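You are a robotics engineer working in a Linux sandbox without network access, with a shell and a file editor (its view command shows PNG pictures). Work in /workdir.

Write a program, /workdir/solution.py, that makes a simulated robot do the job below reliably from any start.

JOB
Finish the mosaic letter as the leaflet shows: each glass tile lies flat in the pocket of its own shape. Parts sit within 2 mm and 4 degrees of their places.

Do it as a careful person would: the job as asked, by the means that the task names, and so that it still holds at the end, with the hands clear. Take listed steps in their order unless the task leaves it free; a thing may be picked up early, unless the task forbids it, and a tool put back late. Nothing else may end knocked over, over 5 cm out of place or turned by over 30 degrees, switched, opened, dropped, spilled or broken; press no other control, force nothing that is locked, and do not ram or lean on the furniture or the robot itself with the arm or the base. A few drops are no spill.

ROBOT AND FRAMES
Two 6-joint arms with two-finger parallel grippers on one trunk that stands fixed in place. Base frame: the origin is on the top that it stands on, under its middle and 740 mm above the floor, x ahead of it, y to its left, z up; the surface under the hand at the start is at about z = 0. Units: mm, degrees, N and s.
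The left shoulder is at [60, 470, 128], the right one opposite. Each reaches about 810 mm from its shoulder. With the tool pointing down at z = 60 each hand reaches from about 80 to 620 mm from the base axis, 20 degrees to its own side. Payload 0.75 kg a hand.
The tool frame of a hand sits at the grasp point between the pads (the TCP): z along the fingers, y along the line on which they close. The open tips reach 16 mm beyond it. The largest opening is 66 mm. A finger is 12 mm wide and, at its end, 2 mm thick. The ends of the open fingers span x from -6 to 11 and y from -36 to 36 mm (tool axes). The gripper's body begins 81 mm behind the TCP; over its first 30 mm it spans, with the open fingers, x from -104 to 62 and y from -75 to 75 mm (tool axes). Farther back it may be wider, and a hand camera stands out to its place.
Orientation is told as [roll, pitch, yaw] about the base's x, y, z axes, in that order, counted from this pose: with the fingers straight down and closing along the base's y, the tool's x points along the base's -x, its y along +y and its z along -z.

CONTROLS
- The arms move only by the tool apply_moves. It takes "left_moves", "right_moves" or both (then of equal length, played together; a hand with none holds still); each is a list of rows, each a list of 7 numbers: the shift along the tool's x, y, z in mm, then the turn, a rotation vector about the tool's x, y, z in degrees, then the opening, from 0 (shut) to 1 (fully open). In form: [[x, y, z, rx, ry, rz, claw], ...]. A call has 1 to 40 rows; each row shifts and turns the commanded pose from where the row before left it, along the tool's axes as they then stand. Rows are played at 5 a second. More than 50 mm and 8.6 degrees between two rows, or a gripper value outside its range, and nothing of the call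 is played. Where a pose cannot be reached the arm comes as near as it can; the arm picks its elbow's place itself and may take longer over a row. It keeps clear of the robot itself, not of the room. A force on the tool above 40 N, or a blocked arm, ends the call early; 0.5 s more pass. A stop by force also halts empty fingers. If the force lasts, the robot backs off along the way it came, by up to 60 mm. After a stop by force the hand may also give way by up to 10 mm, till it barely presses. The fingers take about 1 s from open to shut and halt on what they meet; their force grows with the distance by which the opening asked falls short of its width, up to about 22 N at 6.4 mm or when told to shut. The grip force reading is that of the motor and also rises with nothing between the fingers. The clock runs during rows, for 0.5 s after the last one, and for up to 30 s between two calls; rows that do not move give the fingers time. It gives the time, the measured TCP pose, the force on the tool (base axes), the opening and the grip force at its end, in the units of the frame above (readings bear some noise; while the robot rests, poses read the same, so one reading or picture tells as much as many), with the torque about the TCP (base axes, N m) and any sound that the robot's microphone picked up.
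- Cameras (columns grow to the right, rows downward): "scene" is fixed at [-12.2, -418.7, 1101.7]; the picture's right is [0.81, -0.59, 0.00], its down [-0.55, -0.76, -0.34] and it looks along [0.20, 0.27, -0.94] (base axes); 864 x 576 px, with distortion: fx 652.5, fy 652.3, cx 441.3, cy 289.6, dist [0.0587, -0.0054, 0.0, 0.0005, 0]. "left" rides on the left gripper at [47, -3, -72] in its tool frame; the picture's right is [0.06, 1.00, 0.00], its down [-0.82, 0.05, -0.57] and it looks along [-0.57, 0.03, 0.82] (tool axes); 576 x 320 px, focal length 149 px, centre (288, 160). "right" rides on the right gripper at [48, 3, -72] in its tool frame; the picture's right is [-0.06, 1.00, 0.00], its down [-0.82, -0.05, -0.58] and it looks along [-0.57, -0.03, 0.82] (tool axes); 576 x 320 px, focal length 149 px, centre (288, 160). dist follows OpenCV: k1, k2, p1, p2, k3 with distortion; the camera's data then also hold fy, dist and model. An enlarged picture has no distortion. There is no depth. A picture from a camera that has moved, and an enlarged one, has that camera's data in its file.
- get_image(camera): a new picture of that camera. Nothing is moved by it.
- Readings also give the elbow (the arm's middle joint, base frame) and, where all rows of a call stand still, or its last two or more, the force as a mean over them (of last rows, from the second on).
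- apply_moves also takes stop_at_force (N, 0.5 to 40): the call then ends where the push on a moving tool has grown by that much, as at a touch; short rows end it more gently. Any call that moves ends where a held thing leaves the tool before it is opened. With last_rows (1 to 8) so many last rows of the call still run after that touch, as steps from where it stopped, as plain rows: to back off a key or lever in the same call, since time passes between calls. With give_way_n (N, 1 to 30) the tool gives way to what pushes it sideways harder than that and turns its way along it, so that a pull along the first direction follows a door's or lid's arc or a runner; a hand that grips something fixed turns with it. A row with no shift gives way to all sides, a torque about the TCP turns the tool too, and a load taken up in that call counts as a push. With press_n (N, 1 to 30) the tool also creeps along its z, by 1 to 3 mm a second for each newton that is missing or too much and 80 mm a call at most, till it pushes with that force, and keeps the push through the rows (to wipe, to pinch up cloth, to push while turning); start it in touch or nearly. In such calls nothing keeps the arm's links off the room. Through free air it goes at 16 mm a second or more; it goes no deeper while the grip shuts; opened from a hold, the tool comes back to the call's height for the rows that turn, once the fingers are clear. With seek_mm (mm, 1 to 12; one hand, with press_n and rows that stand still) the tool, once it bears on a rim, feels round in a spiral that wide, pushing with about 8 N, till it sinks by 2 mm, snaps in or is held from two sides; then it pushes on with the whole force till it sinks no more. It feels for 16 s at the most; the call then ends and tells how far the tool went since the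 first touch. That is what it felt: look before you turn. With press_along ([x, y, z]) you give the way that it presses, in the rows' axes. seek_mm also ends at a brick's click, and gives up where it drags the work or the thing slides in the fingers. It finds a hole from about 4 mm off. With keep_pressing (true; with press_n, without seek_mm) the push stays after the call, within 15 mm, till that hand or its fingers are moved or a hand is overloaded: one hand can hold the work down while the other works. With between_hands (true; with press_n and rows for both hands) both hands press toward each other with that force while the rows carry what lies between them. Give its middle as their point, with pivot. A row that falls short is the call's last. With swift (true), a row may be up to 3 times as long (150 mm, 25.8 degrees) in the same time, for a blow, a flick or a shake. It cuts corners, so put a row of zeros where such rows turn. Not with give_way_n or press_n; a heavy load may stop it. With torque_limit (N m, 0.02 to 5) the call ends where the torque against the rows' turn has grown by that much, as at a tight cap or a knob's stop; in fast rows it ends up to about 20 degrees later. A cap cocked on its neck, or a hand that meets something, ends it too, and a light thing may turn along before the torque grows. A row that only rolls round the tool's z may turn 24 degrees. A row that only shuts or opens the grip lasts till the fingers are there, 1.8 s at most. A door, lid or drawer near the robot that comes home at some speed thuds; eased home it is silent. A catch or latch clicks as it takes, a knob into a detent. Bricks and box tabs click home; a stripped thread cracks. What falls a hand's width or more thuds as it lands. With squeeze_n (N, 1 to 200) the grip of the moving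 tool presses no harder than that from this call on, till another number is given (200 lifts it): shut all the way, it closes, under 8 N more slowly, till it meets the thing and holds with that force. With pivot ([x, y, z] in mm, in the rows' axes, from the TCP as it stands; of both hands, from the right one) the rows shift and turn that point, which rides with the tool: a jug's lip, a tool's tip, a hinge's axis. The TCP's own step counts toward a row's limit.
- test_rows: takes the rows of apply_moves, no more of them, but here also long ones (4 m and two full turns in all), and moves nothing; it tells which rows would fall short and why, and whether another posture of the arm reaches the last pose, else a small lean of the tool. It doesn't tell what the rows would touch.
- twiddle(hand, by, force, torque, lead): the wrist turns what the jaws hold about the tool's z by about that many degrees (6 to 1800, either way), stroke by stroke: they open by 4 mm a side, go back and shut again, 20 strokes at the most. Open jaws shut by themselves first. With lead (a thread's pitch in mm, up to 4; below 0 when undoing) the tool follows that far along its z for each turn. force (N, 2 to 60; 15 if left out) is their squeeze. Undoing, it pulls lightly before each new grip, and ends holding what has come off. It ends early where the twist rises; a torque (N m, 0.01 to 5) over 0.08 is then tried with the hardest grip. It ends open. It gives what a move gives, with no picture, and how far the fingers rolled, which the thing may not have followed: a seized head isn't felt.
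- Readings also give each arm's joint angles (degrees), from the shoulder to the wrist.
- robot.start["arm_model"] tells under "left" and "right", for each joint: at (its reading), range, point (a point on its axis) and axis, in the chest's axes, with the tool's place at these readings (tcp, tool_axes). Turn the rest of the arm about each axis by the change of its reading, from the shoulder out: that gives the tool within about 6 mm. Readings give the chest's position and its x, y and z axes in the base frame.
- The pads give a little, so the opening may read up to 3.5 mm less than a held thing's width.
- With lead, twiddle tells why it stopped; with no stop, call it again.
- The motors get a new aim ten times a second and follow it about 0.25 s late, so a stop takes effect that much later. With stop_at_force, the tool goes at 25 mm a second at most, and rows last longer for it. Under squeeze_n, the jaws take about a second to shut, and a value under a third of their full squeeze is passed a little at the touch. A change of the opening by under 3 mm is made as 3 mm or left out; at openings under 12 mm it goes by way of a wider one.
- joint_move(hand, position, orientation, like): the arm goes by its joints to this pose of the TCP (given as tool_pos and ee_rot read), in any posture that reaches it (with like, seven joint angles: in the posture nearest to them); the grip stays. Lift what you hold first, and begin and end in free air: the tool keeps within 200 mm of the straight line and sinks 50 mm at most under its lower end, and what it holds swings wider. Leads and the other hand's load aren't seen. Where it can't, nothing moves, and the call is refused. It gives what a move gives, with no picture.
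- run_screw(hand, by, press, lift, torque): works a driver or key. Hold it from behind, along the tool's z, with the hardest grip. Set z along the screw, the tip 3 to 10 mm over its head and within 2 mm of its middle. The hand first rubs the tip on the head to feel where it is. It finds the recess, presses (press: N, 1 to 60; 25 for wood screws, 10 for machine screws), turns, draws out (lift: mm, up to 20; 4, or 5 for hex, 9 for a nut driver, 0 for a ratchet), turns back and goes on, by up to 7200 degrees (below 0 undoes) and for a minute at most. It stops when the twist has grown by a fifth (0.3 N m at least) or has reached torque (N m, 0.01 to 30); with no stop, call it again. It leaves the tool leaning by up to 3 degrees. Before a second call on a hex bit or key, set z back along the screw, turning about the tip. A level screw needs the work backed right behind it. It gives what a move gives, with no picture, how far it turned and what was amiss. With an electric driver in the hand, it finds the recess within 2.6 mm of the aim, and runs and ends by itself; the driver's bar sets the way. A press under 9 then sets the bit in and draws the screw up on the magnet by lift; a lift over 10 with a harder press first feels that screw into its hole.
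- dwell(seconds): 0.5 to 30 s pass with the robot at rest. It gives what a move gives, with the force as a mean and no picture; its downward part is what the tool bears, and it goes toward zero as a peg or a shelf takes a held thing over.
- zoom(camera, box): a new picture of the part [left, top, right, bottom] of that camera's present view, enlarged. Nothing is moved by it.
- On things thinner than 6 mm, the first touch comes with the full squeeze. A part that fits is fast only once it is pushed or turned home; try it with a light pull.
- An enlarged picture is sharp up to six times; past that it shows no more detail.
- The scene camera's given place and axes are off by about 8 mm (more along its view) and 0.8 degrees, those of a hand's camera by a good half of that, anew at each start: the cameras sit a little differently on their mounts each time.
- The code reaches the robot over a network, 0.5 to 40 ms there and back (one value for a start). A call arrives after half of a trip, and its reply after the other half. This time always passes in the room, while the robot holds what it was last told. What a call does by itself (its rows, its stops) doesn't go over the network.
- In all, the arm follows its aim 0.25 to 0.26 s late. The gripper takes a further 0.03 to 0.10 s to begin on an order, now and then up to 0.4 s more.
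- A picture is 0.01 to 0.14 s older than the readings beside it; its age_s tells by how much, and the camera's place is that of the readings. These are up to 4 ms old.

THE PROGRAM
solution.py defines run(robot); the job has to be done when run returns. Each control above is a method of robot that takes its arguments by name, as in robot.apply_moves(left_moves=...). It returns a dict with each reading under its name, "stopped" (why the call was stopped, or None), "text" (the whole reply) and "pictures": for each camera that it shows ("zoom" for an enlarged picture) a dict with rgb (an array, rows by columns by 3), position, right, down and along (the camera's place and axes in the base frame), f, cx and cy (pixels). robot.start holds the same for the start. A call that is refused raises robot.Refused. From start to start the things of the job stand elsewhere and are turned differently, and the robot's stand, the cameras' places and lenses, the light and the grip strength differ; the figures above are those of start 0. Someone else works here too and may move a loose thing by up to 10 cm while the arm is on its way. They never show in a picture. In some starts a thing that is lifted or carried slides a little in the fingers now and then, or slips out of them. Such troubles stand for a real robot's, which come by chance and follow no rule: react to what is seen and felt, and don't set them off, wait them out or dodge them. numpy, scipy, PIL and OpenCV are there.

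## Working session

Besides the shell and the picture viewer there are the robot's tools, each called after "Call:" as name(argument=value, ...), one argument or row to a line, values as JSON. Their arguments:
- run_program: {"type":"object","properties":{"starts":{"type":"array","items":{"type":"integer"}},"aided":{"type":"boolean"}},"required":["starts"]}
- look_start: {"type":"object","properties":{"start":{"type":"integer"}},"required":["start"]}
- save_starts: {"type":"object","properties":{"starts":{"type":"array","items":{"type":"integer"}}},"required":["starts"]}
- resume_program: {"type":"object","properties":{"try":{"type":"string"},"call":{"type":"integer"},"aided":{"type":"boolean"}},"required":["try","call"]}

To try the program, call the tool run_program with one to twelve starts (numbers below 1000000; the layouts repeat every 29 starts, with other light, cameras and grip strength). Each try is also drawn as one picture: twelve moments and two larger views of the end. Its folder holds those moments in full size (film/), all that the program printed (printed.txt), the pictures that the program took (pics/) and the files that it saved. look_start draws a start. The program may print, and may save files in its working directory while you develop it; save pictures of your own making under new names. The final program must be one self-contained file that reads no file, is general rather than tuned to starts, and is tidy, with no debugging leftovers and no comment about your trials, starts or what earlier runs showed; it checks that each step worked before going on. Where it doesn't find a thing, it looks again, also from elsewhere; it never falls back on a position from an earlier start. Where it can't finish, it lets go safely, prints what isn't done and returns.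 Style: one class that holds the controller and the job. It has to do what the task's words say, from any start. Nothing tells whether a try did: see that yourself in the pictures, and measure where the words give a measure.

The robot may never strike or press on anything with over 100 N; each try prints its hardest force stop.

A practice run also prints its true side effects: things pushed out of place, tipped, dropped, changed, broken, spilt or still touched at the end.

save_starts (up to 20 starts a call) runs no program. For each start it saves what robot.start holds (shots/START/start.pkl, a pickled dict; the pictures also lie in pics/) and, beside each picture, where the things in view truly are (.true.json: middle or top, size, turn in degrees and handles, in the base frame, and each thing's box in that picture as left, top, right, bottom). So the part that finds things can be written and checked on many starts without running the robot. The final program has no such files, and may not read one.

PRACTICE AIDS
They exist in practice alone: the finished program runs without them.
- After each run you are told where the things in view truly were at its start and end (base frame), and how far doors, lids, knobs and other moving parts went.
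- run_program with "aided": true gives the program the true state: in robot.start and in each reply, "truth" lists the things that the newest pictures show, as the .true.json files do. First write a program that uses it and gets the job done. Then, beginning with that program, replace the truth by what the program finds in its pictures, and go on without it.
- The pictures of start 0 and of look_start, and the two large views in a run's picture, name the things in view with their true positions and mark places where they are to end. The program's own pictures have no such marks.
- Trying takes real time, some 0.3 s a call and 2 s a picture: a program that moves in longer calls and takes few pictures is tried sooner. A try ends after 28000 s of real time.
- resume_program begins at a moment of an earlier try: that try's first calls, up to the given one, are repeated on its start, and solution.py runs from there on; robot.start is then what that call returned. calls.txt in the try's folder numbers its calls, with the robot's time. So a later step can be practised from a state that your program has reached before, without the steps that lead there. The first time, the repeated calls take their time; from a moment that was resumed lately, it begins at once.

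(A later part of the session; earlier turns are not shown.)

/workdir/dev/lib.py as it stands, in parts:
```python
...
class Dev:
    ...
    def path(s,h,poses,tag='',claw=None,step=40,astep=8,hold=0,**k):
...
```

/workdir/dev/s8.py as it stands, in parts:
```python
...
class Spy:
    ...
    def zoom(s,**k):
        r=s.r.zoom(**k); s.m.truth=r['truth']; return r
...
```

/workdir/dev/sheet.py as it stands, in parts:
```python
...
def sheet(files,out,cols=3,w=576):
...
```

Call:
run_program(
  starts=[2030,2031,2033,2035,2036,2038,2040,2042,2044,2046],
)

```text
start 2030: the program ran to its end; ended at 516 s after 393 calls; force stops 0; side effects: none; picture: runs/030_start2030/film.png
truly, at the start (base frame, mm): glass tile middle [76.0, -296.0, 7.0], turned 21.0 degrees; glass tile middle [155.0, 204.0, 7.0], turned 114.0 degrees; glass tile middle [132.0, -43.0, 7.0], turned 88.0 degrees; glass tile middle [270.0, 376.0, 7.0], turned -116.0 degrees; glass tile middle [536.0, -406.0, 7.0], turned -118.0 degrees; glass tile middle [288.0, 114.0, 7.0], turned -41.0 degrees; glass tile middle [60.0, -91.0, 7.0], turned 58.0 degrees; glass tile middle [275.0, -582.0, 7.0], turned -87.0 degrees; glass tile middle [369.0, 247.0, 7.0], turned -175.0 degrees; glass tile middle [106.0, 119.0, 7.0], turned 75.0 degrees; glass tile middle [433.0, 165.0, 7.0], turned -167.0 degrees; glass tile middle [309.0, -463.0, 7.0], turned -69.0 degrees; mosaic letter blank middle [302.0, -110.0, 16.0], turned -90.0 degrees; leaflet middle [573.0, -109.0, 133.0], turned -93.0 degrees; glue bottle middle [600.0, 460.0, 88.0], turned -80.0 degrees
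truly, at the end (base frame, mm): glass tile middle [380.0, -26.0, 33.0], turned -90.0 degrees; glass tile middle [346.0, -26.0, 33.0], turned -90.0 degrees; glass tile middle [308.0, -27.0, 33.0], turned -90.0 degrees; glass tile middle [268.0, -32.0, 33.0], turned -90.0 degrees; glass tile middle [240.0, -56.0, 33.0], turned -90.0 degrees; glass tile middle [225.0, -82.0, 33.0], turned -90.0 degrees; glass tile middle [223.0, -117.0, 33.0], turned -90.0 degrees; glass tile middle [233.0, -161.0, 33.0], turned -90.0 degrees; glass tile middle [270.0, -186.0, 33.0], turned -90.0 degrees; glass tile middle [318.0, -194.0, 33.0], turned -90.0 degrees; glass tile middle [356.0, -195.0, 33.0], turned -90.0 degrees; glass tile middle [386.0, -194.0, 33.0], turned -89.0 degrees; glue bottle middle [600.0, 460.0, 88.0], turned -80.0 degrees; mosaic letter blank middle [302.0, -110.0, 16.0], turned -90.0 degrees; masking tape middle [600.0, -680.0, 13.0], turned -40.0 degrees
tile 2 is not where it was; looking again
All twelve tiles lie flat in their pockets.

start 2031: the program ran to its end; ended at 592 s after 465 calls; force stops 0; side effects: none; picture: runs/030_start2031/film.png
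truly, at the start (base frame, mm): glass tile middle [90.0, 119.0, 7.0], turned -152.0 degrees; glass tile middle [354.0, 352.0, 7.0], turned 55.0 degrees; glass tile middle [118.0, -300.0, 7.0], turned -93.0 degrees; glass tile middle [432.0, 430.0, 7.0], turned 102.0 degrees; glass tile middle [316.0, -268.0, 7.0], turned -134.0 degrees; glass tile middle [225.0, 217.0, 7.0], turned -159.0 degrees; glass tile middle [315.0, -426.0, 7.0], turned -15.0 degrees; glass tile middle [-2.0, -103.0, 7.0], turned -4.0 degrees; glass tile middle [313.0, 180.0, 7.0], turned -176.0 degrees; glass tile middle [323.0, 278.0, 7.0], turned -130.0 degrees; glass tile middle [153.0, 353.0, 7.0], turned 40.0 degrees; glass tile middle [181.0, -382.0, 7.0], turned 55.0 degrees; leaflet middle [499.0, 2.0, 133.0], turned -97.0 degrees; mosaic letter blank middle [252.0, -10.0, 16.0], turned -90.0 degrees; glue bottle middle [550.0, 560.0, 88.0], turned -80.0 degrees
truly, at the end (base frame, mm): glass tile middle [330.0, 74.0, 33.0], turned -90.0 degrees; glass tile middle [296.0, 74.0, 33.0], turned -90.0 degrees; glass tile middle [258.0, 73.0, 33.0], turned -90.0 degrees; glass tile middle [218.0, 69.0, 33.0], turned -90.0 degrees; glass tile middle [191.0, 44.0, 33.0], turned -90.0 degrees; glass tile middle [174.0, 18.0, 33.0], turned -90.0 degrees; glass tile middle [173.0, -16.0, 33.0], turned -90.0 degrees; glass tile middle [182.0, -61.0, 33.0], turned -90.0 degrees; glass tile middle [220.0, -85.0, 33.0], turned -90.0 degrees; glass tile middle [268.0, -94.0, 33.0], turned -90.0 degrees; glass tile middle [306.0, -94.0, 33.0], turned -90.0 degrees; glass tile middle [336.0, -95.0, 33.0], turned -90.0 degrees; glue bottle middle [550.0, 560.0, 88.0], turned -80.0 degrees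; masking tape middle [550.0, -580.0, 13.0], turned -40.0 degrees
All twelve tiles lie flat in their pockets.

start 2033: the program ran to its end; ended at 619 s after 484 calls; force stops 0; side effects: none; picture: runs/030_start2033/film.png
truly, at the start (base frame, mm): glass tile middle [197.0, -273.0, 7.0], turned 74.0 degrees; glass tile middle [484.0, 455.0, 7.0], turned -141.0 degrees; glass tile middle [212.0, -67.0, 7.0], turned -36.0 degrees; glass tile middle [240.0, 307.0, 7.0], turned -162.0 degrees; glass tile middle [314.0, -214.0, 7.0], turned -155.0 degrees; glass tile middle [361.0, 393.0, 7.0], turned -141.0 degrees; glass tile middle [357.0, -68.0, 7.0], turned -79.0 degrees; glass tile middle [370.0, -321.0, 7.0], turned 91.0 degrees; glass tile middle [316.0, 487.0, 7.0], turned 96.0 degrees; glass tile middle [121.0, 152.0, 7.0], turned -5.0 degrees; glass tile middle [218.0, 435.0, 7.0], turned -84.0 degrees; glass tile middle [129.0, 20.0, 7.0], turned 86.0 degrees; leaflet middle [562.0, 156.0, 133.0], turned -93.0 degrees; mosaic letter blank middle [302.0, 90.0, 16.0], turned -90.0 degrees
truly, at the end (base frame, mm): glass tile middle [380.0, 174.0, 33.0], turned -90.0 degrees; glass tile middle [346.0, 174.0, 33.0], turned -91.0 degrees; glass tile middle [308.0, 174.0, 33.0], turned -90.0 degrees; glass tile middle [268.0, 168.0, 33.0], turned -90.0 degrees; glass tile middle [240.0, 145.0, 33.0], turned -90.0 degrees; glass tile middle [224.0, 118.0, 33.0], turned -90.0 degrees; glass tile middle [223.0, 83.0, 33.0], turned -90.0 degrees; glass tile middle [233.0, 39.0, 33.0], turned -90.0 degrees; glass tile middle [269.0, 15.0, 33.0], turned -90.0 degrees; glass tile middle [318.0, 6.0, 33.0], turned -90.0 degrees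; glass tile middle [355.0, 6.0, 33.0], turned -90.0 degrees; glass tile middle [387.0, 5.0, 33.0], turned -90.0 degrees; masking tape middle [600.0, -480.0, 13.0], turned -40.0 degrees; glue bottle middle [600.0, 660.0, 88.0], turned -80.0 degrees; mosaic letter blank middle [302.0, 90.0, 16.0], turned -90.0 degrees; leaflet middle [562.0, 156.0, 133.0], turned -93.0 degrees
the right arm stopped in row 5 (right hand): the held thing left the tool; the commanded pose is now the measured one; looking again
the right arm stopped in row 4 (right hand): the held thing left the tool; the commanded pose is now the measured one; looking again
All twelve tiles lie flat in their pockets.

start 2035: the program ran to its end; ended at 730 s after 564 calls; force stops 0; side effects: none; picture: runs/030_start2035/film.png
truly, at the start (base frame, mm): glass tile middle [433.0, -305.0, 7.0], turned 101.0 degrees; glass tile middle [334.0, 289.0, 7.0], turned -73.0 degrees; glass tile middle [226.0, -418.0, 7.0], turned 20.0 degrees; glass tile middle [62.0, 289.0, 7.0], turned 174.0 degrees; glass tile middle [-23.0, -177.0, 7.0], turned 17.0 degrees; glass tile middle [159.0, 191.0, 7.0], turned -103.0 degrees; glass tile middle [292.0, -337.0, 7.0], turned -11.0 degrees; glass tile middle [228.0, -212.0, 7.0], turned 21.0 degrees; glass tile middle [219.0, 433.0, 7.0], turned 36.0 degrees; glass tile middle [74.0, 127.0, 7.0], turned 31.0 degrees; glass tile middle [281.0, 217.0, 7.0], turned -155.0 degrees; glass tile middle [323.0, -162.0, 7.0], turned -22.0 degrees; leaflet middle [497.0, 11.0, 133.0], turned -91.0 degrees; mosaic letter blank middle [252.0, 40.0, 16.0], turned -90.0 degrees
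truly, at the end (base frame, mm): glass tile middle [329.0, 124.0, 33.0], turned -90.0 degrees; glass tile middle [295.0, 124.0, 33.0], turned -90.0 degrees; glass tile middle [257.0, 124.0, 33.0], turned -90.0 degrees; glass tile middle [217.0, 118.0, 33.0], turned -90.0 degrees; glass tile middle [189.0, 94.0, 33.0], turned -90.0 degrees; glass tile middle [175.0, 67.0, 33.0], turned -90.0 degrees; glass tile middle [172.0, 33.0, 33.0], turned -90.0 degrees; glass tile middle [182.0, -11.0, 33.0], turned -90.0 degrees; glass tile middle [221.0, -36.0, 33.0], turned -89.0 degrees; glass tile middle [268.0, -43.0, 33.0], turned -90.0 degrees; glass tile middle [306.0, -43.0, 33.0], turned -90.0 degrees; glass tile middle [337.0, -44.0, 33.0], turned -90.0 degrees; masking tape middle [550.0, -530.0, 13.0], turned -40.0 degrees
the left arm stopped in row 8 (left hand): the held thing left the tool; the commanded pose is now the measured one; looking again
the left arm stopped in row 5 (left hand): the held thing left the tool; the commanded pose is now the measured one; looking again
All twelve tiles lie flat in their pockets.

start 2036: the program ran to its end; ended at 605 s after 507 calls; force stops 0; side effects: none; picture: runs/030_start2036/film.png
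truly, at the start (base frame, mm): glass tile middle [479.0, -351.0, 7.0], turned 29.0 degrees; glass tile middle [319.0, 389.0, 7.0], turned 70.0 degrees; glass tile middle [422.0, -223.0, 7.0], turned 24.0 degrees; glass tile middle [348.0, 203.0, 7.0], turned 147.0 degrees; glass tile middle [315.0, -193.0, 7.0], turned 54.0 degrees; glass tile middle [149.0, 163.0, 7.0], turned -130.0 degrees; glass tile middle [231.0, -238.0, 7.0], turned -97.0 degrees; glass tile middle [158.0, -356.0, 7.0], turned -51.0 degrees; glass tile middle [255.0, 226.0, 7.0], turned 79.0 degrees; glass tile middle [162.0, 344.0, 7.0], turned -138.0 degrees; glass tile middle [241.0, 307.0, 7.0], turned 120.0 degrees; glass tile middle [396.0, -402.0, 7.0], turned -169.0 degrees; mosaic letter blank middle [302.0, -10.0, 16.0], turned -90.0 degrees; leaflet middle [577.0, -54.0, 133.0], turned -92.0 degrees
truly, at the end (base frame, mm): glass tile middle [379.0, 75.0, 33.0], turned -90.0 degrees; glass tile middle [346.0, 75.0, 33.0], turned -90.0 degrees; glass tile middle [308.0, 74.0, 33.0], turned -90.0 degrees; glass tile middle [268.0, 68.0, 33.0], turned -90.0 degrees; glass tile middle [241.0, 44.0, 33.0], turned -90.0 degrees; glass tile middle [224.0, 18.0, 33.0], turned -90.0 degrees; glass tile middle [223.0, -16.0, 33.0], turned -90.0 degrees; glass tile middle [233.0, -61.0, 33.0], turned -90.0 degrees; glass tile middle [270.0, -85.0, 33.0], turned -89.0 degrees; glass tile middle [319.0, -94.0, 33.0], turned -90.0 degrees; glass tile middle [355.0, -95.0, 33.0], turned -90.0 degrees; glass tile middle [386.0, -94.0, 33.0], turned -91.0 degrees; glue bottle middle [600.0, 560.0, 88.0], turned -80.0 degrees; masking tape middle [600.0, -580.0, 13.0], turned -40.0 degrees
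the left arm stopped in row 5 (left hand): the held thing left the tool; the commanded pose is now the measured one; looking again
All twelve tiles lie flat in their pockets.

start 2038: the program ran to its end; ended at 588 s after 463 calls; force stops 0; side effects: none; picture: runs/030_start2038/film.png
truly, at the start (base frame, mm): glass tile middle [489.0, -222.0, 7.0], turned -145.0 degrees; glass tile middle [500.0, 456.0, 7.0], turned 26.0 degrees; glass tile middle [226.0, -222.0, 7.0], turned 141.0 degrees; glass tile middle [269.0, 393.0, 7.0], turned -176.0 degrees; glass tile middle [225.0, -336.0, 7.0], turned 66.0 degrees; glass tile middle [206.0, 342.0, 7.0], turned 174.0 degrees; glass tile middle [142.0, -174.0, 7.0], turned -169.0 degrees; glass tile middle [285.0, -71.0, 7.0], turned 107.0 degrees; glass tile middle [394.0, 309.0, 7.0], turned 82.0 degrees; glass tile middle [324.0, 291.0, 7.0], turned 86.0 degrees; glass tile middle [233.0, 463.0, 7.0], turned 108.0 degrees; glass tile middle [387.0, -64.0, 7.0], turned -18.0 degrees; mosaic letter blank middle [302.0, 140.0, 16.0], turned -90.0 degrees; leaflet middle [551.0, 154.0, 133.0], turned -90.0 degrees
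truly, at the end (base frame, mm): glass tile middle [379.0, 225.0, 33.0], turned -90.0 degrees; glass tile middle [345.0, 225.0, 33.0], turned -90.0 degrees; glass tile middle [308.0, 224.0, 33.0], turned -90.0 degrees; glass tile middle [268.0, 218.0, 33.0], turned -90.0 degrees; glass tile middle [240.0, 195.0, 33.0], turned -90.0 degrees; glass tile middle [224.0, 167.0, 33.0], turned -90.0 degrees; glass tile middle [223.0, 134.0, 33.0], turned -90.0 degrees; glass tile middle [233.0, 89.0, 33.0], turned -90.0 degrees; glass tile middle [270.0, 65.0, 33.0], turned -90.0 degrees; glass tile middle [318.0, 57.0, 33.0], turned -90.0 degrees; glass tile middle [355.0, 56.0, 33.0], turned -90.0 degrees; glass tile middle [386.0, 57.0, 33.0], turned -90.0 degrees; mosaic letter blank middle [302.0, 140.0, 16.0], turned -90.0 degrees; masking tape middle [600.0, -430.0, 13.0], turned -40.0 degrees; leaflet middle [551.0, 154.0, 133.0], turned -90.0 degrees; glue bottle middle [600.0, 710.0, 88.0], turned -80.0 degrees
All twelve tiles lie flat in their pockets.

start 2040: the program ran to its end; ended at 623 s after 491 calls; force stops 0; side effects: none; picture: runs/030_start2040/film.png
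truly, at the start (base frame, mm): glass tile middle [158.0, -175.0, 7.0], turned 67.0 degrees; glass tile middle [287.0, 351.0, 7.0], turned 133.0 degrees; glass tile middle [396.0, -117.0, 7.0], turned -22.0 degrees; glass tile middle [389.0, 523.0, 7.0], turned -128.0 degrees; glass tile middle [362.0, -256.0, 7.0], turned 162.0 degrees; glass tile middle [136.0, 90.0, 7.0], turned -48.0 degrees; glass tile middle [155.0, -317.0, 7.0], turned 57.0 degrees; glass tile middle [466.0, -218.0, 7.0], turned -14.0 degrees; glass tile middle [61.0, 305.0, 7.0], turned 22.0 degrees; glass tile middle [202.0, 278.0, 7.0], turned -16.0 degrees; glass tile middle [517.0, 432.0, 7.0], turned 97.0 degrees; glass tile middle [276.0, -184.0, 7.0], turned 104.0 degrees; mosaic letter blank middle [302.0, 90.0, 16.0], turned -90.0 degrees; leaflet middle [577.0, 80.0, 133.0], turned -88.0 degrees
truly, at the end (base frame, mm): glass tile middle [380.0, 173.0, 33.0], turned -90.0 degrees; glass tile middle [345.0, 175.0, 33.0], turned -90.0 degrees; glass tile middle [308.0, 174.0, 33.0], turned -90.0 degrees; glass tile middle [268.0, 168.0, 33.0], turned -90.0 degrees; glass tile middle [240.0, 145.0, 33.0], turned -90.0 degrees; glass tile middle [225.0, 118.0, 33.0], turned -89.0 degrees; glass tile middle [223.0, 84.0, 33.0], turned -90.0 degrees; glass tile middle [232.0, 40.0, 33.0], turned -90.0 degrees; glass tile middle [270.0, 15.0, 33.0], turned -90.0 degrees; glass tile middle [318.0, 7.0, 33.0], turned -90.0 degrees; glass tile middle [356.0, 6.0, 33.0], turned -90.0 degrees; glass tile middle [386.0, 6.0, 33.0], turned -90.0 degrees; masking tape middle [600.0, -480.0, 13.0], turned -40.0 degrees; glue bottle middle [600.0, 660.0, 88.0], turned -80.0 degrees; mosaic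 letter blank middle [302.0, 90.0, 16.0], turned -90.0 degrees
tile 1 is not where it was; looking again
tile 1 does not lie flat in its pocket; looking again
All twelve tiles lie flat in their pockets.

start 2042: the program ran to its end; ended at 577 s after 454 calls; force stops 0; side effects: none; picture: runs/030_start2042/film.png
truly, at the start (base frame, mm): glass tile middle [249.0, -183.0, 7.0], turned -145.0 degrees; glass tile middle [160.0, 359.0, 7.0], turned -65.0 degrees; glass tile middle [99.0, -198.0, 7.0], turned -6.0 degrees; glass tile middle [291.0, 208.0, 7.0], turned 101.0 degrees; glass tile middle [300.0, -336.0, 7.0], turned 116.0 degrees; glass tile middle [130.0, 84.0, 7.0], turned 147.0 degrees; glass tile middle [186.0, -272.0, 7.0], turned -82.0 degrees; glass tile middle [459.0, -341.0, 7.0], turned -168.0 degrees; glass tile middle [371.0, 381.0, 7.0], turned 90.0 degrees; glass tile middle [288.0, 288.0, 7.0], turned 98.0 degrees; glass tile middle [151.0, 183.0, 7.0], turned -167.0 degrees; glass tile middle [130.0, -84.0, 7.0], turned -37.0 degrees; mosaic letter blank middle [302.0, -10.0, 16.0], turned -90.0 degrees; leaflet middle [567.0, 29.0, 133.0], turned -90.0 degrees
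truly, at the end (base frame, mm): glass tile middle [379.0, 74.0, 33.0], turned -90.0 degrees; glass tile middle [345.0, 75.0, 33.0], turned -90.0 degrees; glass tile middle [308.0, 74.0, 33.0], turned -90.0 degrees; glass tile middle [268.0, 69.0, 33.0], turned -90.0 degrees; glass tile middle [240.0, 44.0, 33.0], turned -90.0 degrees; glass tile middle [224.0, 17.0, 33.0], turned -90.0 degrees; glass tile middle [223.0, -17.0, 33.0], turned -90.0 degrees; glass tile middle [233.0, -62.0, 33.0], turned -90.0 degrees; glass tile middle [270.0, -85.0, 33.0], turned -90.0 degrees; glass tile middle [318.0, -94.0, 33.0], turned -90.0 degrees; glass tile middle [356.0, -94.0, 33.0], turned -90.0 degrees; glass tile middle [385.0, -95.0, 33.0], turned -90.0 degrees; glue bottle middle [600.0, 560.0, 88.0], turned -80.0 degrees; masking tape middle [600.0, -580.0, 13.0], turned -40.0 degrees
tile 1 is not where it was; looking again
All twelve tiles lie flat in their pockets.

start 2044: the program ran to its end; ended at 669 s after 537 calls; force stops 0; side effects: none; picture: runs/030_start2044/film.png
truly, at the start (base frame, mm): glass tile middle [134.0, -289.0, 7.0], turned 173.0 degrees; glass tile middle [304.0, 378.0, 7.0], turned 49.0 degrees; glass tile middle [399.0, -18.0, 7.0], turned -14.0 degrees; glass tile middle [273.0, 476.0, 7.0], turned 80.0 degrees; glass tile middle [377.0, -152.0, 7.0], turned -152.0 degrees; glass tile middle [391.0, 360.0, 7.0], turned -174.0 degrees; glass tile middle [248.0, -233.0, 7.0], turned 53.0 degrees; glass tile middle [261.0, -90.0, 7.0], turned 122.0 degrees; glass tile middle [65.0, 244.0, 7.0], turned -1.0 degrees; glass tile middle [207.0, 570.0, 7.0], turned -13.0 degrees; glass tile middle [394.0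, 467.0, 7.0], turned -77.0 degrees; glass tile middle [132.0, -66.0, 7.0], turned 107.0 degrees; masking tape middle [600.0, -430.0, 13.0], turned -40.0 degrees; mosaic letter blank middle [302.0, 140.0, 16.0], turned -90.0 degrees; leaflet middle [576.0, 137.0, 133.0], turned -93.0 degrees
truly, at the end (base frame, mm): glass tile middle [379.0, 226.0, 33.0], turned -90.0 degrees; glass tile middle [345.0, 225.0, 33.0], turned -90.0 degrees; glass tile middle [307.0, 225.0, 33.0], turned -90.0 degrees; glass tile middle [267.0, 219.0, 33.0], turned -90.0 degrees; glass tile middle [239.0, 196.0, 33.0], turned -90.0 degrees; glass tile middle [223.0, 168.0, 33.0], turned -90.0 degrees; glass tile middle [222.0, 135.0, 33.0], turned -90.0 degrees; glass tile middle [232.0, 91.0, 33.0], turned -91.0 degrees; glass tile middle [270.0, 66.0, 33.0], turned -90.0 degrees; glass tile middle [318.0, 57.0, 33.0], turned -90.0 degrees; glass tile middle [354.0, 57.0, 33.0], turned -91.0 degrees; glass tile middle [385.0, 58.0, 33.0], turned -90.0 degrees; mosaic letter blank middle [301.0, 141.0, 16.0], turned -90.0 degrees; masking tape middle [600.0, -430.0, 13.0], turned -40.0 degrees; glue bottle middle [600.0, 710.0, 88.0], turned -80.0 degrees; leaflet middle [576.0, 137.0, 133.0], turned -93.0 degrees
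tile 1 is not where it was; looking again
All twelve tiles lie flat in their pockets.

start 2046: the program ran to its end; ended at 542 s after 455 calls; force stops 0; side effects: none; picture: runs/030_start2046/film.png
truly, at the start (base frame, mm): glass tile middle [181.0, -291.0, 7.0], turned -146.0 degrees; glass tile middle [294.0, 240.0, 7.0], turned 40.0 degrees; glass tile middle [333.0, -311.0, 7.0], turned 60.0 degrees; glass tile middle [70.0, 258.0, 7.0], turned -75.0 degrees; glass tile middle [369.0, -510.0, 7.0], turned -71.0 degrees; glass tile middle [165.0, 61.0, 7.0], turned -79.0 degrees; glass tile middle [169.0, -367.0, 7.0], turned -105.0 degrees; glass tile middle [269.0, -417.0, 7.0], turned -117.0 degrees; glass tile middle [301.0, 62.0, 7.0], turned 75.0 degrees; glass tile middle [453.0, 308.0, 7.0], turned 51.0 degrees; glass tile middle [225.0, 146.0, 7.0], turned 46.0 degrees; glass tile middle [237.0, -517.0, 7.0], turned -154.0 degrees; mosaic letter blank middle [302.0, -110.0, 16.0], turned -90.0 degrees; leaflet middle [551.0, -111.0, 133.0], turned -87.0 degrees
truly, at the end (base frame, mm): glass tile middle [379.0, -27.0, 33.0], turned -90.0 degrees; glass tile middle [345.0, -25.0, 33.0], turned -90.0 degrees; glass tile middle [308.0, -27.0, 33.0], turned -90.0 degrees; glass tile middle [268.0, -31.0, 33.0], turned -90.0 degrees; glass tile middle [241.0, -56.0, 33.0], turned -90.0 degrees; glass tile middle [224.0, -83.0, 33.0], turned -90.0 degrees; glass tile middle [223.0, -117.0, 33.0], turned -90.0 degrees; glass tile middle [233.0, -161.0, 33.0], turned -90.0 degrees; glass tile middle [270.0, -186.0, 33.0], turned -90.0 degrees; glass tile middle [318.0, -194.0, 33.0], turned -90.0 degrees; glass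 tile middle [356.0, -194.0, 33.0], turned -90.0 degrees; glass tile middle [386.0, -194.0, 33.0], turned -90.0 degrees; glue bottle middle [600.0, 460.0, 88.0], turned -80.0 degrees; mosaic letter blank middle [302.0, -110.0, 16.0], turned -90.0 degrees; masking tape middle [600.0, -680.0, 13.0], turned -40.0 degrees; leaflet middle [551.0, -111.0, 133.0], turned -87.0 degrees
All twelve tiles lie flat in their pockets.
```

```bash
cd /workdir; ls runs/030_start2040/pics | grep -c zoom.png; grep -n "zoom" runs/030_start2040/calls.txt | awk -F: '{print NR-1": "$2}' | sed -n 20,50p | cut -c1-60 | tr '\n' ';'; cat dev/sheet.py
```

```text
144
19: 38 60.6 s zoom;20: 39 61.1 s zoom;21: 40 61.6 s zoom;22: 41 62.3 s zoom;23: 42 62.9 s zoom;24: 43 63.0 s zoom;25: 44 63.0 s zoom;26: 45 63.1 s zoom;27: 46 63.2 s zoom;28: 47 63.3 s zoom;29: 48 63.4 s zoom;30: 49 63.5 s zoom;31: 50 63.5 s zoom;32: 51 63.6 s zoom;33: 52 63.7 s zoom;34: 53 63.8 s zoom;35: 54 63.9 s zoom;36: 55 63.9 s zoom;37: 56 63.9 s zoom;38: 58 66.6 s zoom;39: 59 67.0 s zoom;40: 60 67.0 s zoom;41: 61 67.1 s zoom;42: 64 72.0 s zoom;43: 65 72.5 s zoom;44: 66 72.5 s zoom;45: 69 77.7 s zoom;46: 70 78.1 s zoom;47: 73 82.8 s zoom;48: 75 86.0 s zoom;49: 76 86.3 s zoom;import sys,cv2,numpy as np,glob,os
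def sheet(files,out,cols=3,w=576):
    ims=[]
    for f in files:
        im=cv2.imread(f) if isinstance(f,str) else f
        im=cv2.resize(im,(w,int(im.shape[0]*w/im.shape[1])),interpolation=cv2.INTER_AREA if im.shape[1]>w else cv2.INTER_CUBIC)
        if isinstance(f,str): cv2.putText(im,os.path.basename(f)[:-4],(4,16),0,0.5,(0,255,255),1)
        ims.append(im)
    H=max(i.shape[0] for i in ims)
    ims=[np.pad(i,((0,H-i.shape[0]),(0,0),(0,0))) for i in ims]
    while len(ims)%cols: ims.append(ims[0]*0)
    cv2.imwrite(out,np.vstack([np.hstack(ims[i:i+cols]) for i in range(0,len(ims),cols)]))
if __name__=='__main__':
    d=sys.argv[1]; cols=int(sys.argv[2]); w=int(sys.argv[3])
    sheet([glob.glob(f'{d}/pics/{int(n):03d}_*.png')[0] for n in sys.argv[4:]],'dev/view/s.png',cols,w)
```

View /workdir/runs/030_start2040/film.png

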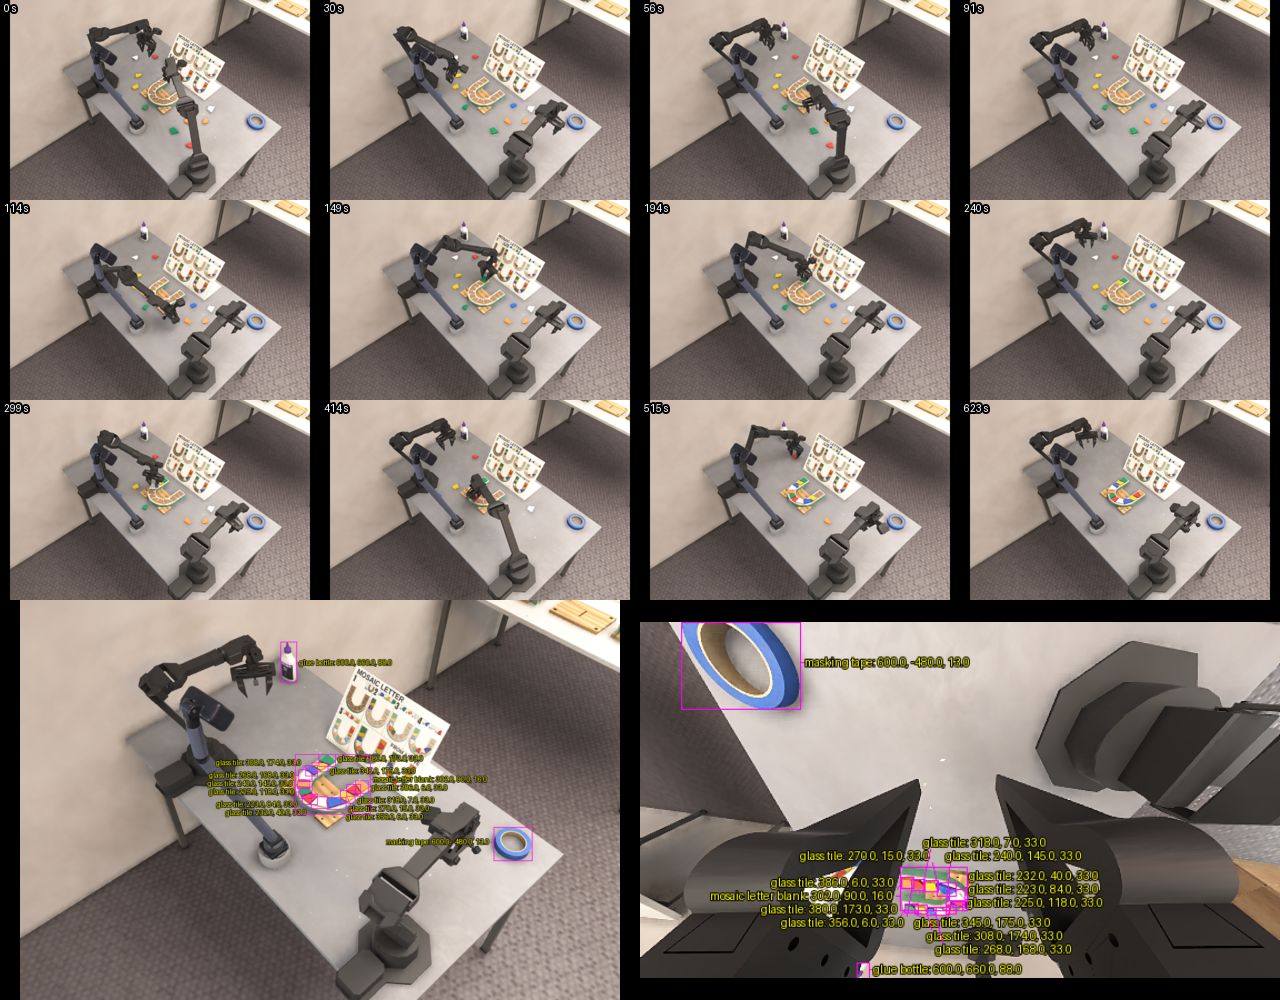

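```bash
cd /workdir && grep zoom runs/030_start2040/calls.txt | awk '{print NR-1": "$2}' | sed -n 51,78p | tr '\n' ';'; python3 - <<'E'
import sys,glob,os; sys.path.insert(0,'dev')
from sheet import sheet
C=[l.split() for l in open('runs/030_start2040/calls.txt') if 'zoom' in l]
F=sorted(glob.glob('runs/030_start2040/pics/*zoom.png'),key=lambda f:int(os.path.basename(f).split('_')[0]))
S=[f for f,c in zip(F,C) if 125<float(c[1])<205]
print(len(S)); sheet(S[:16],'dev/view/s.png',4,380)
E
```

```text
50: 86.4;51: 96.2;52: 105.1;53: 105.4;54: 113.4;55: 118.2;56: 126.1;57: 132.6;58: 145.1;59: 153.8;60: 163.6;61: 168.7;62: 171.6;63: 176.8;64: 177.3;65: 183.8;66: 189.2;67: 193.5;68: 196.5;69: 208.7;70: 212.6;71: 215.0;72: 220.8;73: 227.2;74: 235.8;75: 243.7;76: 248.7;77: 252.6;13
```

View /workdir/dev/view/s.png

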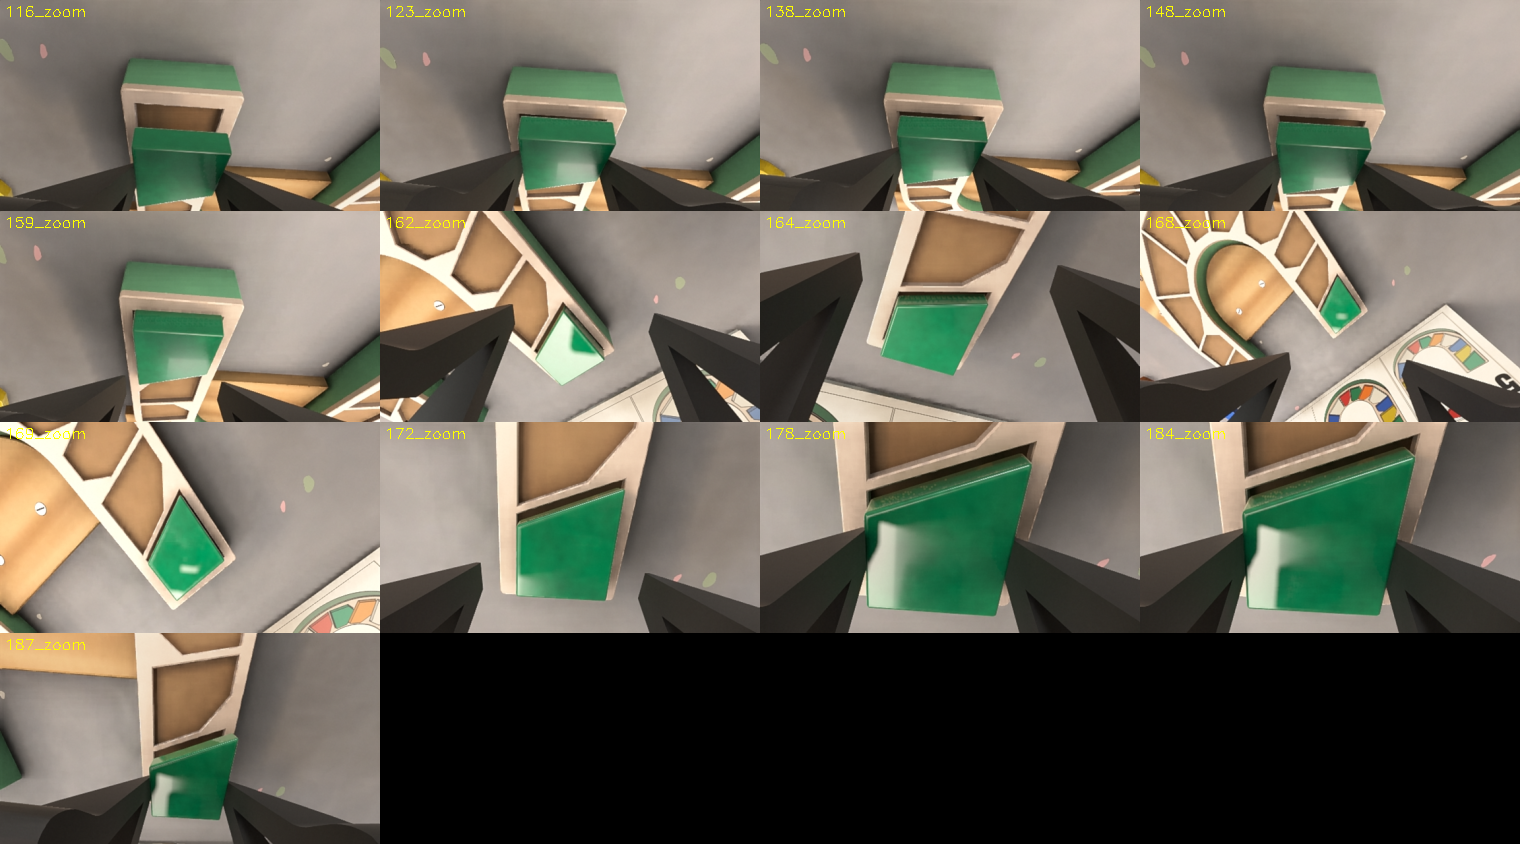

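```bash
cd /workdir && cat > solution.py <<'E'
def run(robot):
    print([t for t in robot.start["truth"] if t["name"] == "glass tile" and t["centre"][2] > 20])
E
```

```text
(no output)
```

Call:
resume_program(
  try="runs/030_start2040",
  call=164,
  aided=true,
)

```text
start 2040: the program ran to its end; ended at 200 s after 0 calls; force stops 0; side effects: mo tile1 is still touched; picture: runs/031_start2040/film.png
truly, at the start (base frame, mm): glass tile middle [158.0, -175.0, 7.0], turned 67.0 degrees; glass tile middle [287.0, 351.0, 7.0], turned 133.0 degrees; glass tile middle [396.0, -117.0, 7.0], turned -22.0 degrees; glass tile middle [389.0, 523.0, 7.0], turned -128.0 degrees; glass tile middle [362.0, -256.0, 7.0], turned 162.0 degrees; glass tile middle [136.0, 90.0, 7.0], turned -48.0 degrees; glass tile middle [155.0, -317.0, 7.0], turned 57.0 degrees; glass tile middle [466.0, -218.0, 7.0], turned -14.0 degrees; glass tile middle [61.0, 305.0, 7.0], turned 22.0 degrees; glass tile middle [202.0, 278.0, 7.0], turned -16.0 degrees; glass tile middle [517.0, 432.0, 7.0], turned 97.0 degrees; glass tile middle [276.0, -184.0, 7.0], turned 104.0 degrees; mosaic letter blank middle [302.0, 90.0, 16.0], turned -90.0 degrees; leaflet middle [577.0, 80.0, 133.0], turned -88.0 degrees
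truly, at the end (base frame, mm): glass tile middle [382.0, 173.0, 41.0], turned -90.0 degrees; glass tile middle [287.0, 351.0, 7.0], turned 133.0 degrees; glass tile middle [396.0, -117.0, 7.0], turned -22.0 degrees; glass tile middle [389.0, 523.0, 7.0], turned -128.0 degrees; glass tile middle [362.0, -256.0, 7.0], turned 162.0 degrees; glass tile middle [136.0, 90.0, 7.0], turned -48.0 degrees; glass tile middle [155.0, -317.0, 7.0], turned 57.0 degrees; glass tile middle [466.0, -218.0, 7.0], turned -14.0 degrees; glass tile middle [61.0, 305.0, 7.0], turned 22.0 degrees; glass tile middle [202.0, 278.0, 7.0], turned -16.0 degrees; glass tile middle [517.0, 432.0, 7.0], turned 97.0 degrees; glass tile middle [276.0, -184.0, 7.0], turned 104.0 degrees; mosaic letter blank middle [302.0, 90.0, 16.0], turned -90.0 degrees; leaflet middle [577.0, 80.0, 133.0], turned -88.0 degrees; masking tape middle [600.0, -480.0, 13.0], turned -40.0 degrees
[{'name': 'glass tile', 'centre': [382.0, 173.0, 41.0], 'size': [41.0, 46.0, 13.0], 'yaw': -90.0, 'tilt': 2, 'foot_top_z': [34.0, 48.0]}]
```

```bash
cd /workdir && cp dev/fallback_v5.py solution.py && md5sum solution.py
```

```text
f091fc256289074b3e89fc619fc15008  solution.py
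```

```bash
cd /workdir && grep " 171.6 s\| 168.7 s\| 163.6 s" runs/030_start2040/calls.txt | cut -c1-60; cat > solution.py <<'E'
def run(robot):
    print([t for t in robot.start["truth"] if t["name"] == "glass tile" and t["centre"][2] > 20])
E
```

```text
136 163.6 s zoom
137 168.7 s apply_moves
138 168.7 s zoom
139 171.6 s apply_moves
140 171.6 s zoom
```

Call:
resume_program(
  try="runs/030_start2040",
  call=140,
  aided=true,
)

```text
start 2040: the program ran to its end; ended at 172 s after 0 calls; force stops 0; side effects: none; picture: runs/032_start2040/film.png
truly, at the start (base frame, mm): glass tile middle [158.0, -175.0, 7.0], turned 67.0 degrees; glass tile middle [287.0, 351.0, 7.0], turned 133.0 degrees; glass tile middle [396.0, -117.0, 7.0], turned -22.0 degrees; glass tile middle [389.0, 523.0, 7.0], turned -128.0 degrees; glass tile middle [362.0, -256.0, 7.0], turned 162.0 degrees; glass tile middle [136.0, 90.0, 7.0], turned -48.0 degrees; glass tile middle [155.0, -317.0, 7.0], turned 57.0 degrees; glass tile middle [466.0, -218.0, 7.0], turned -14.0 degrees; glass tile middle [61.0, 305.0, 7.0], turned 22.0 degrees; glass tile middle [202.0, 278.0, 7.0], turned -16.0 degrees; glass tile middle [517.0, 432.0, 7.0], turned 97.0 degrees; glass tile middle [276.0, -184.0, 7.0], turned 104.0 degrees; mosaic letter blank middle [302.0, 90.0, 16.0], turned -90.0 degrees; leaflet middle [577.0, 80.0, 133.0], turned -88.0 degrees
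truly, at the end (base frame, mm): glass tile middle [382.0, 174.0, 35.0], turned -89.0 degrees; glass tile middle [287.0, 351.0, 7.0], turned 133.0 degrees; glass tile middle [396.0, -117.0, 7.0], turned -22.0 degrees; glass tile middle [389.0, 523.0, 7.0], turned -128.0 degrees; glass tile middle [362.0, -256.0, 7.0], turned 162.0 degrees; glass tile middle [136.0, 90.0, 7.0], turned -48.0 degrees; glass tile middle [155.0, -317.0, 7.0], turned 57.0 degrees; glass tile middle [466.0, -218.0, 7.0], turned -14.0 degrees; glass tile middle [61.0, 305.0, 7.0], turned 22.0 degrees; glass tile middle [202.0, 278.0, 7.0], turned -16.0 degrees; glass tile middle [517.0, 432.0, 7.0], turned 97.0 degrees; glass tile middle [276.0, -184.0, 7.0], turned 104.0 degrees; mosaic letter blank middle [302.0, 90.0, 16.0], turned -90.0 degrees; leaflet middle [577.0, 80.0, 133.0], turned -88.0 degrees; masking tape middle [600.0, -480.0, 13.0], turned -40.0 degrees
[{'name': 'glass tile', 'centre': [382.0, 174.0, 35.0], 'size': [41.0, 46.0, 13.0], 'yaw': -89.0, 'tilt': 6, 'foot_top_z': [26.0, 44.0]}]
```

```bash
cd /workdir && cp dev/fallback_v5.py solution.py && md5sum solution.py
```

```text
f091fc256289074b3e89fc619fc15008  solution.py
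```

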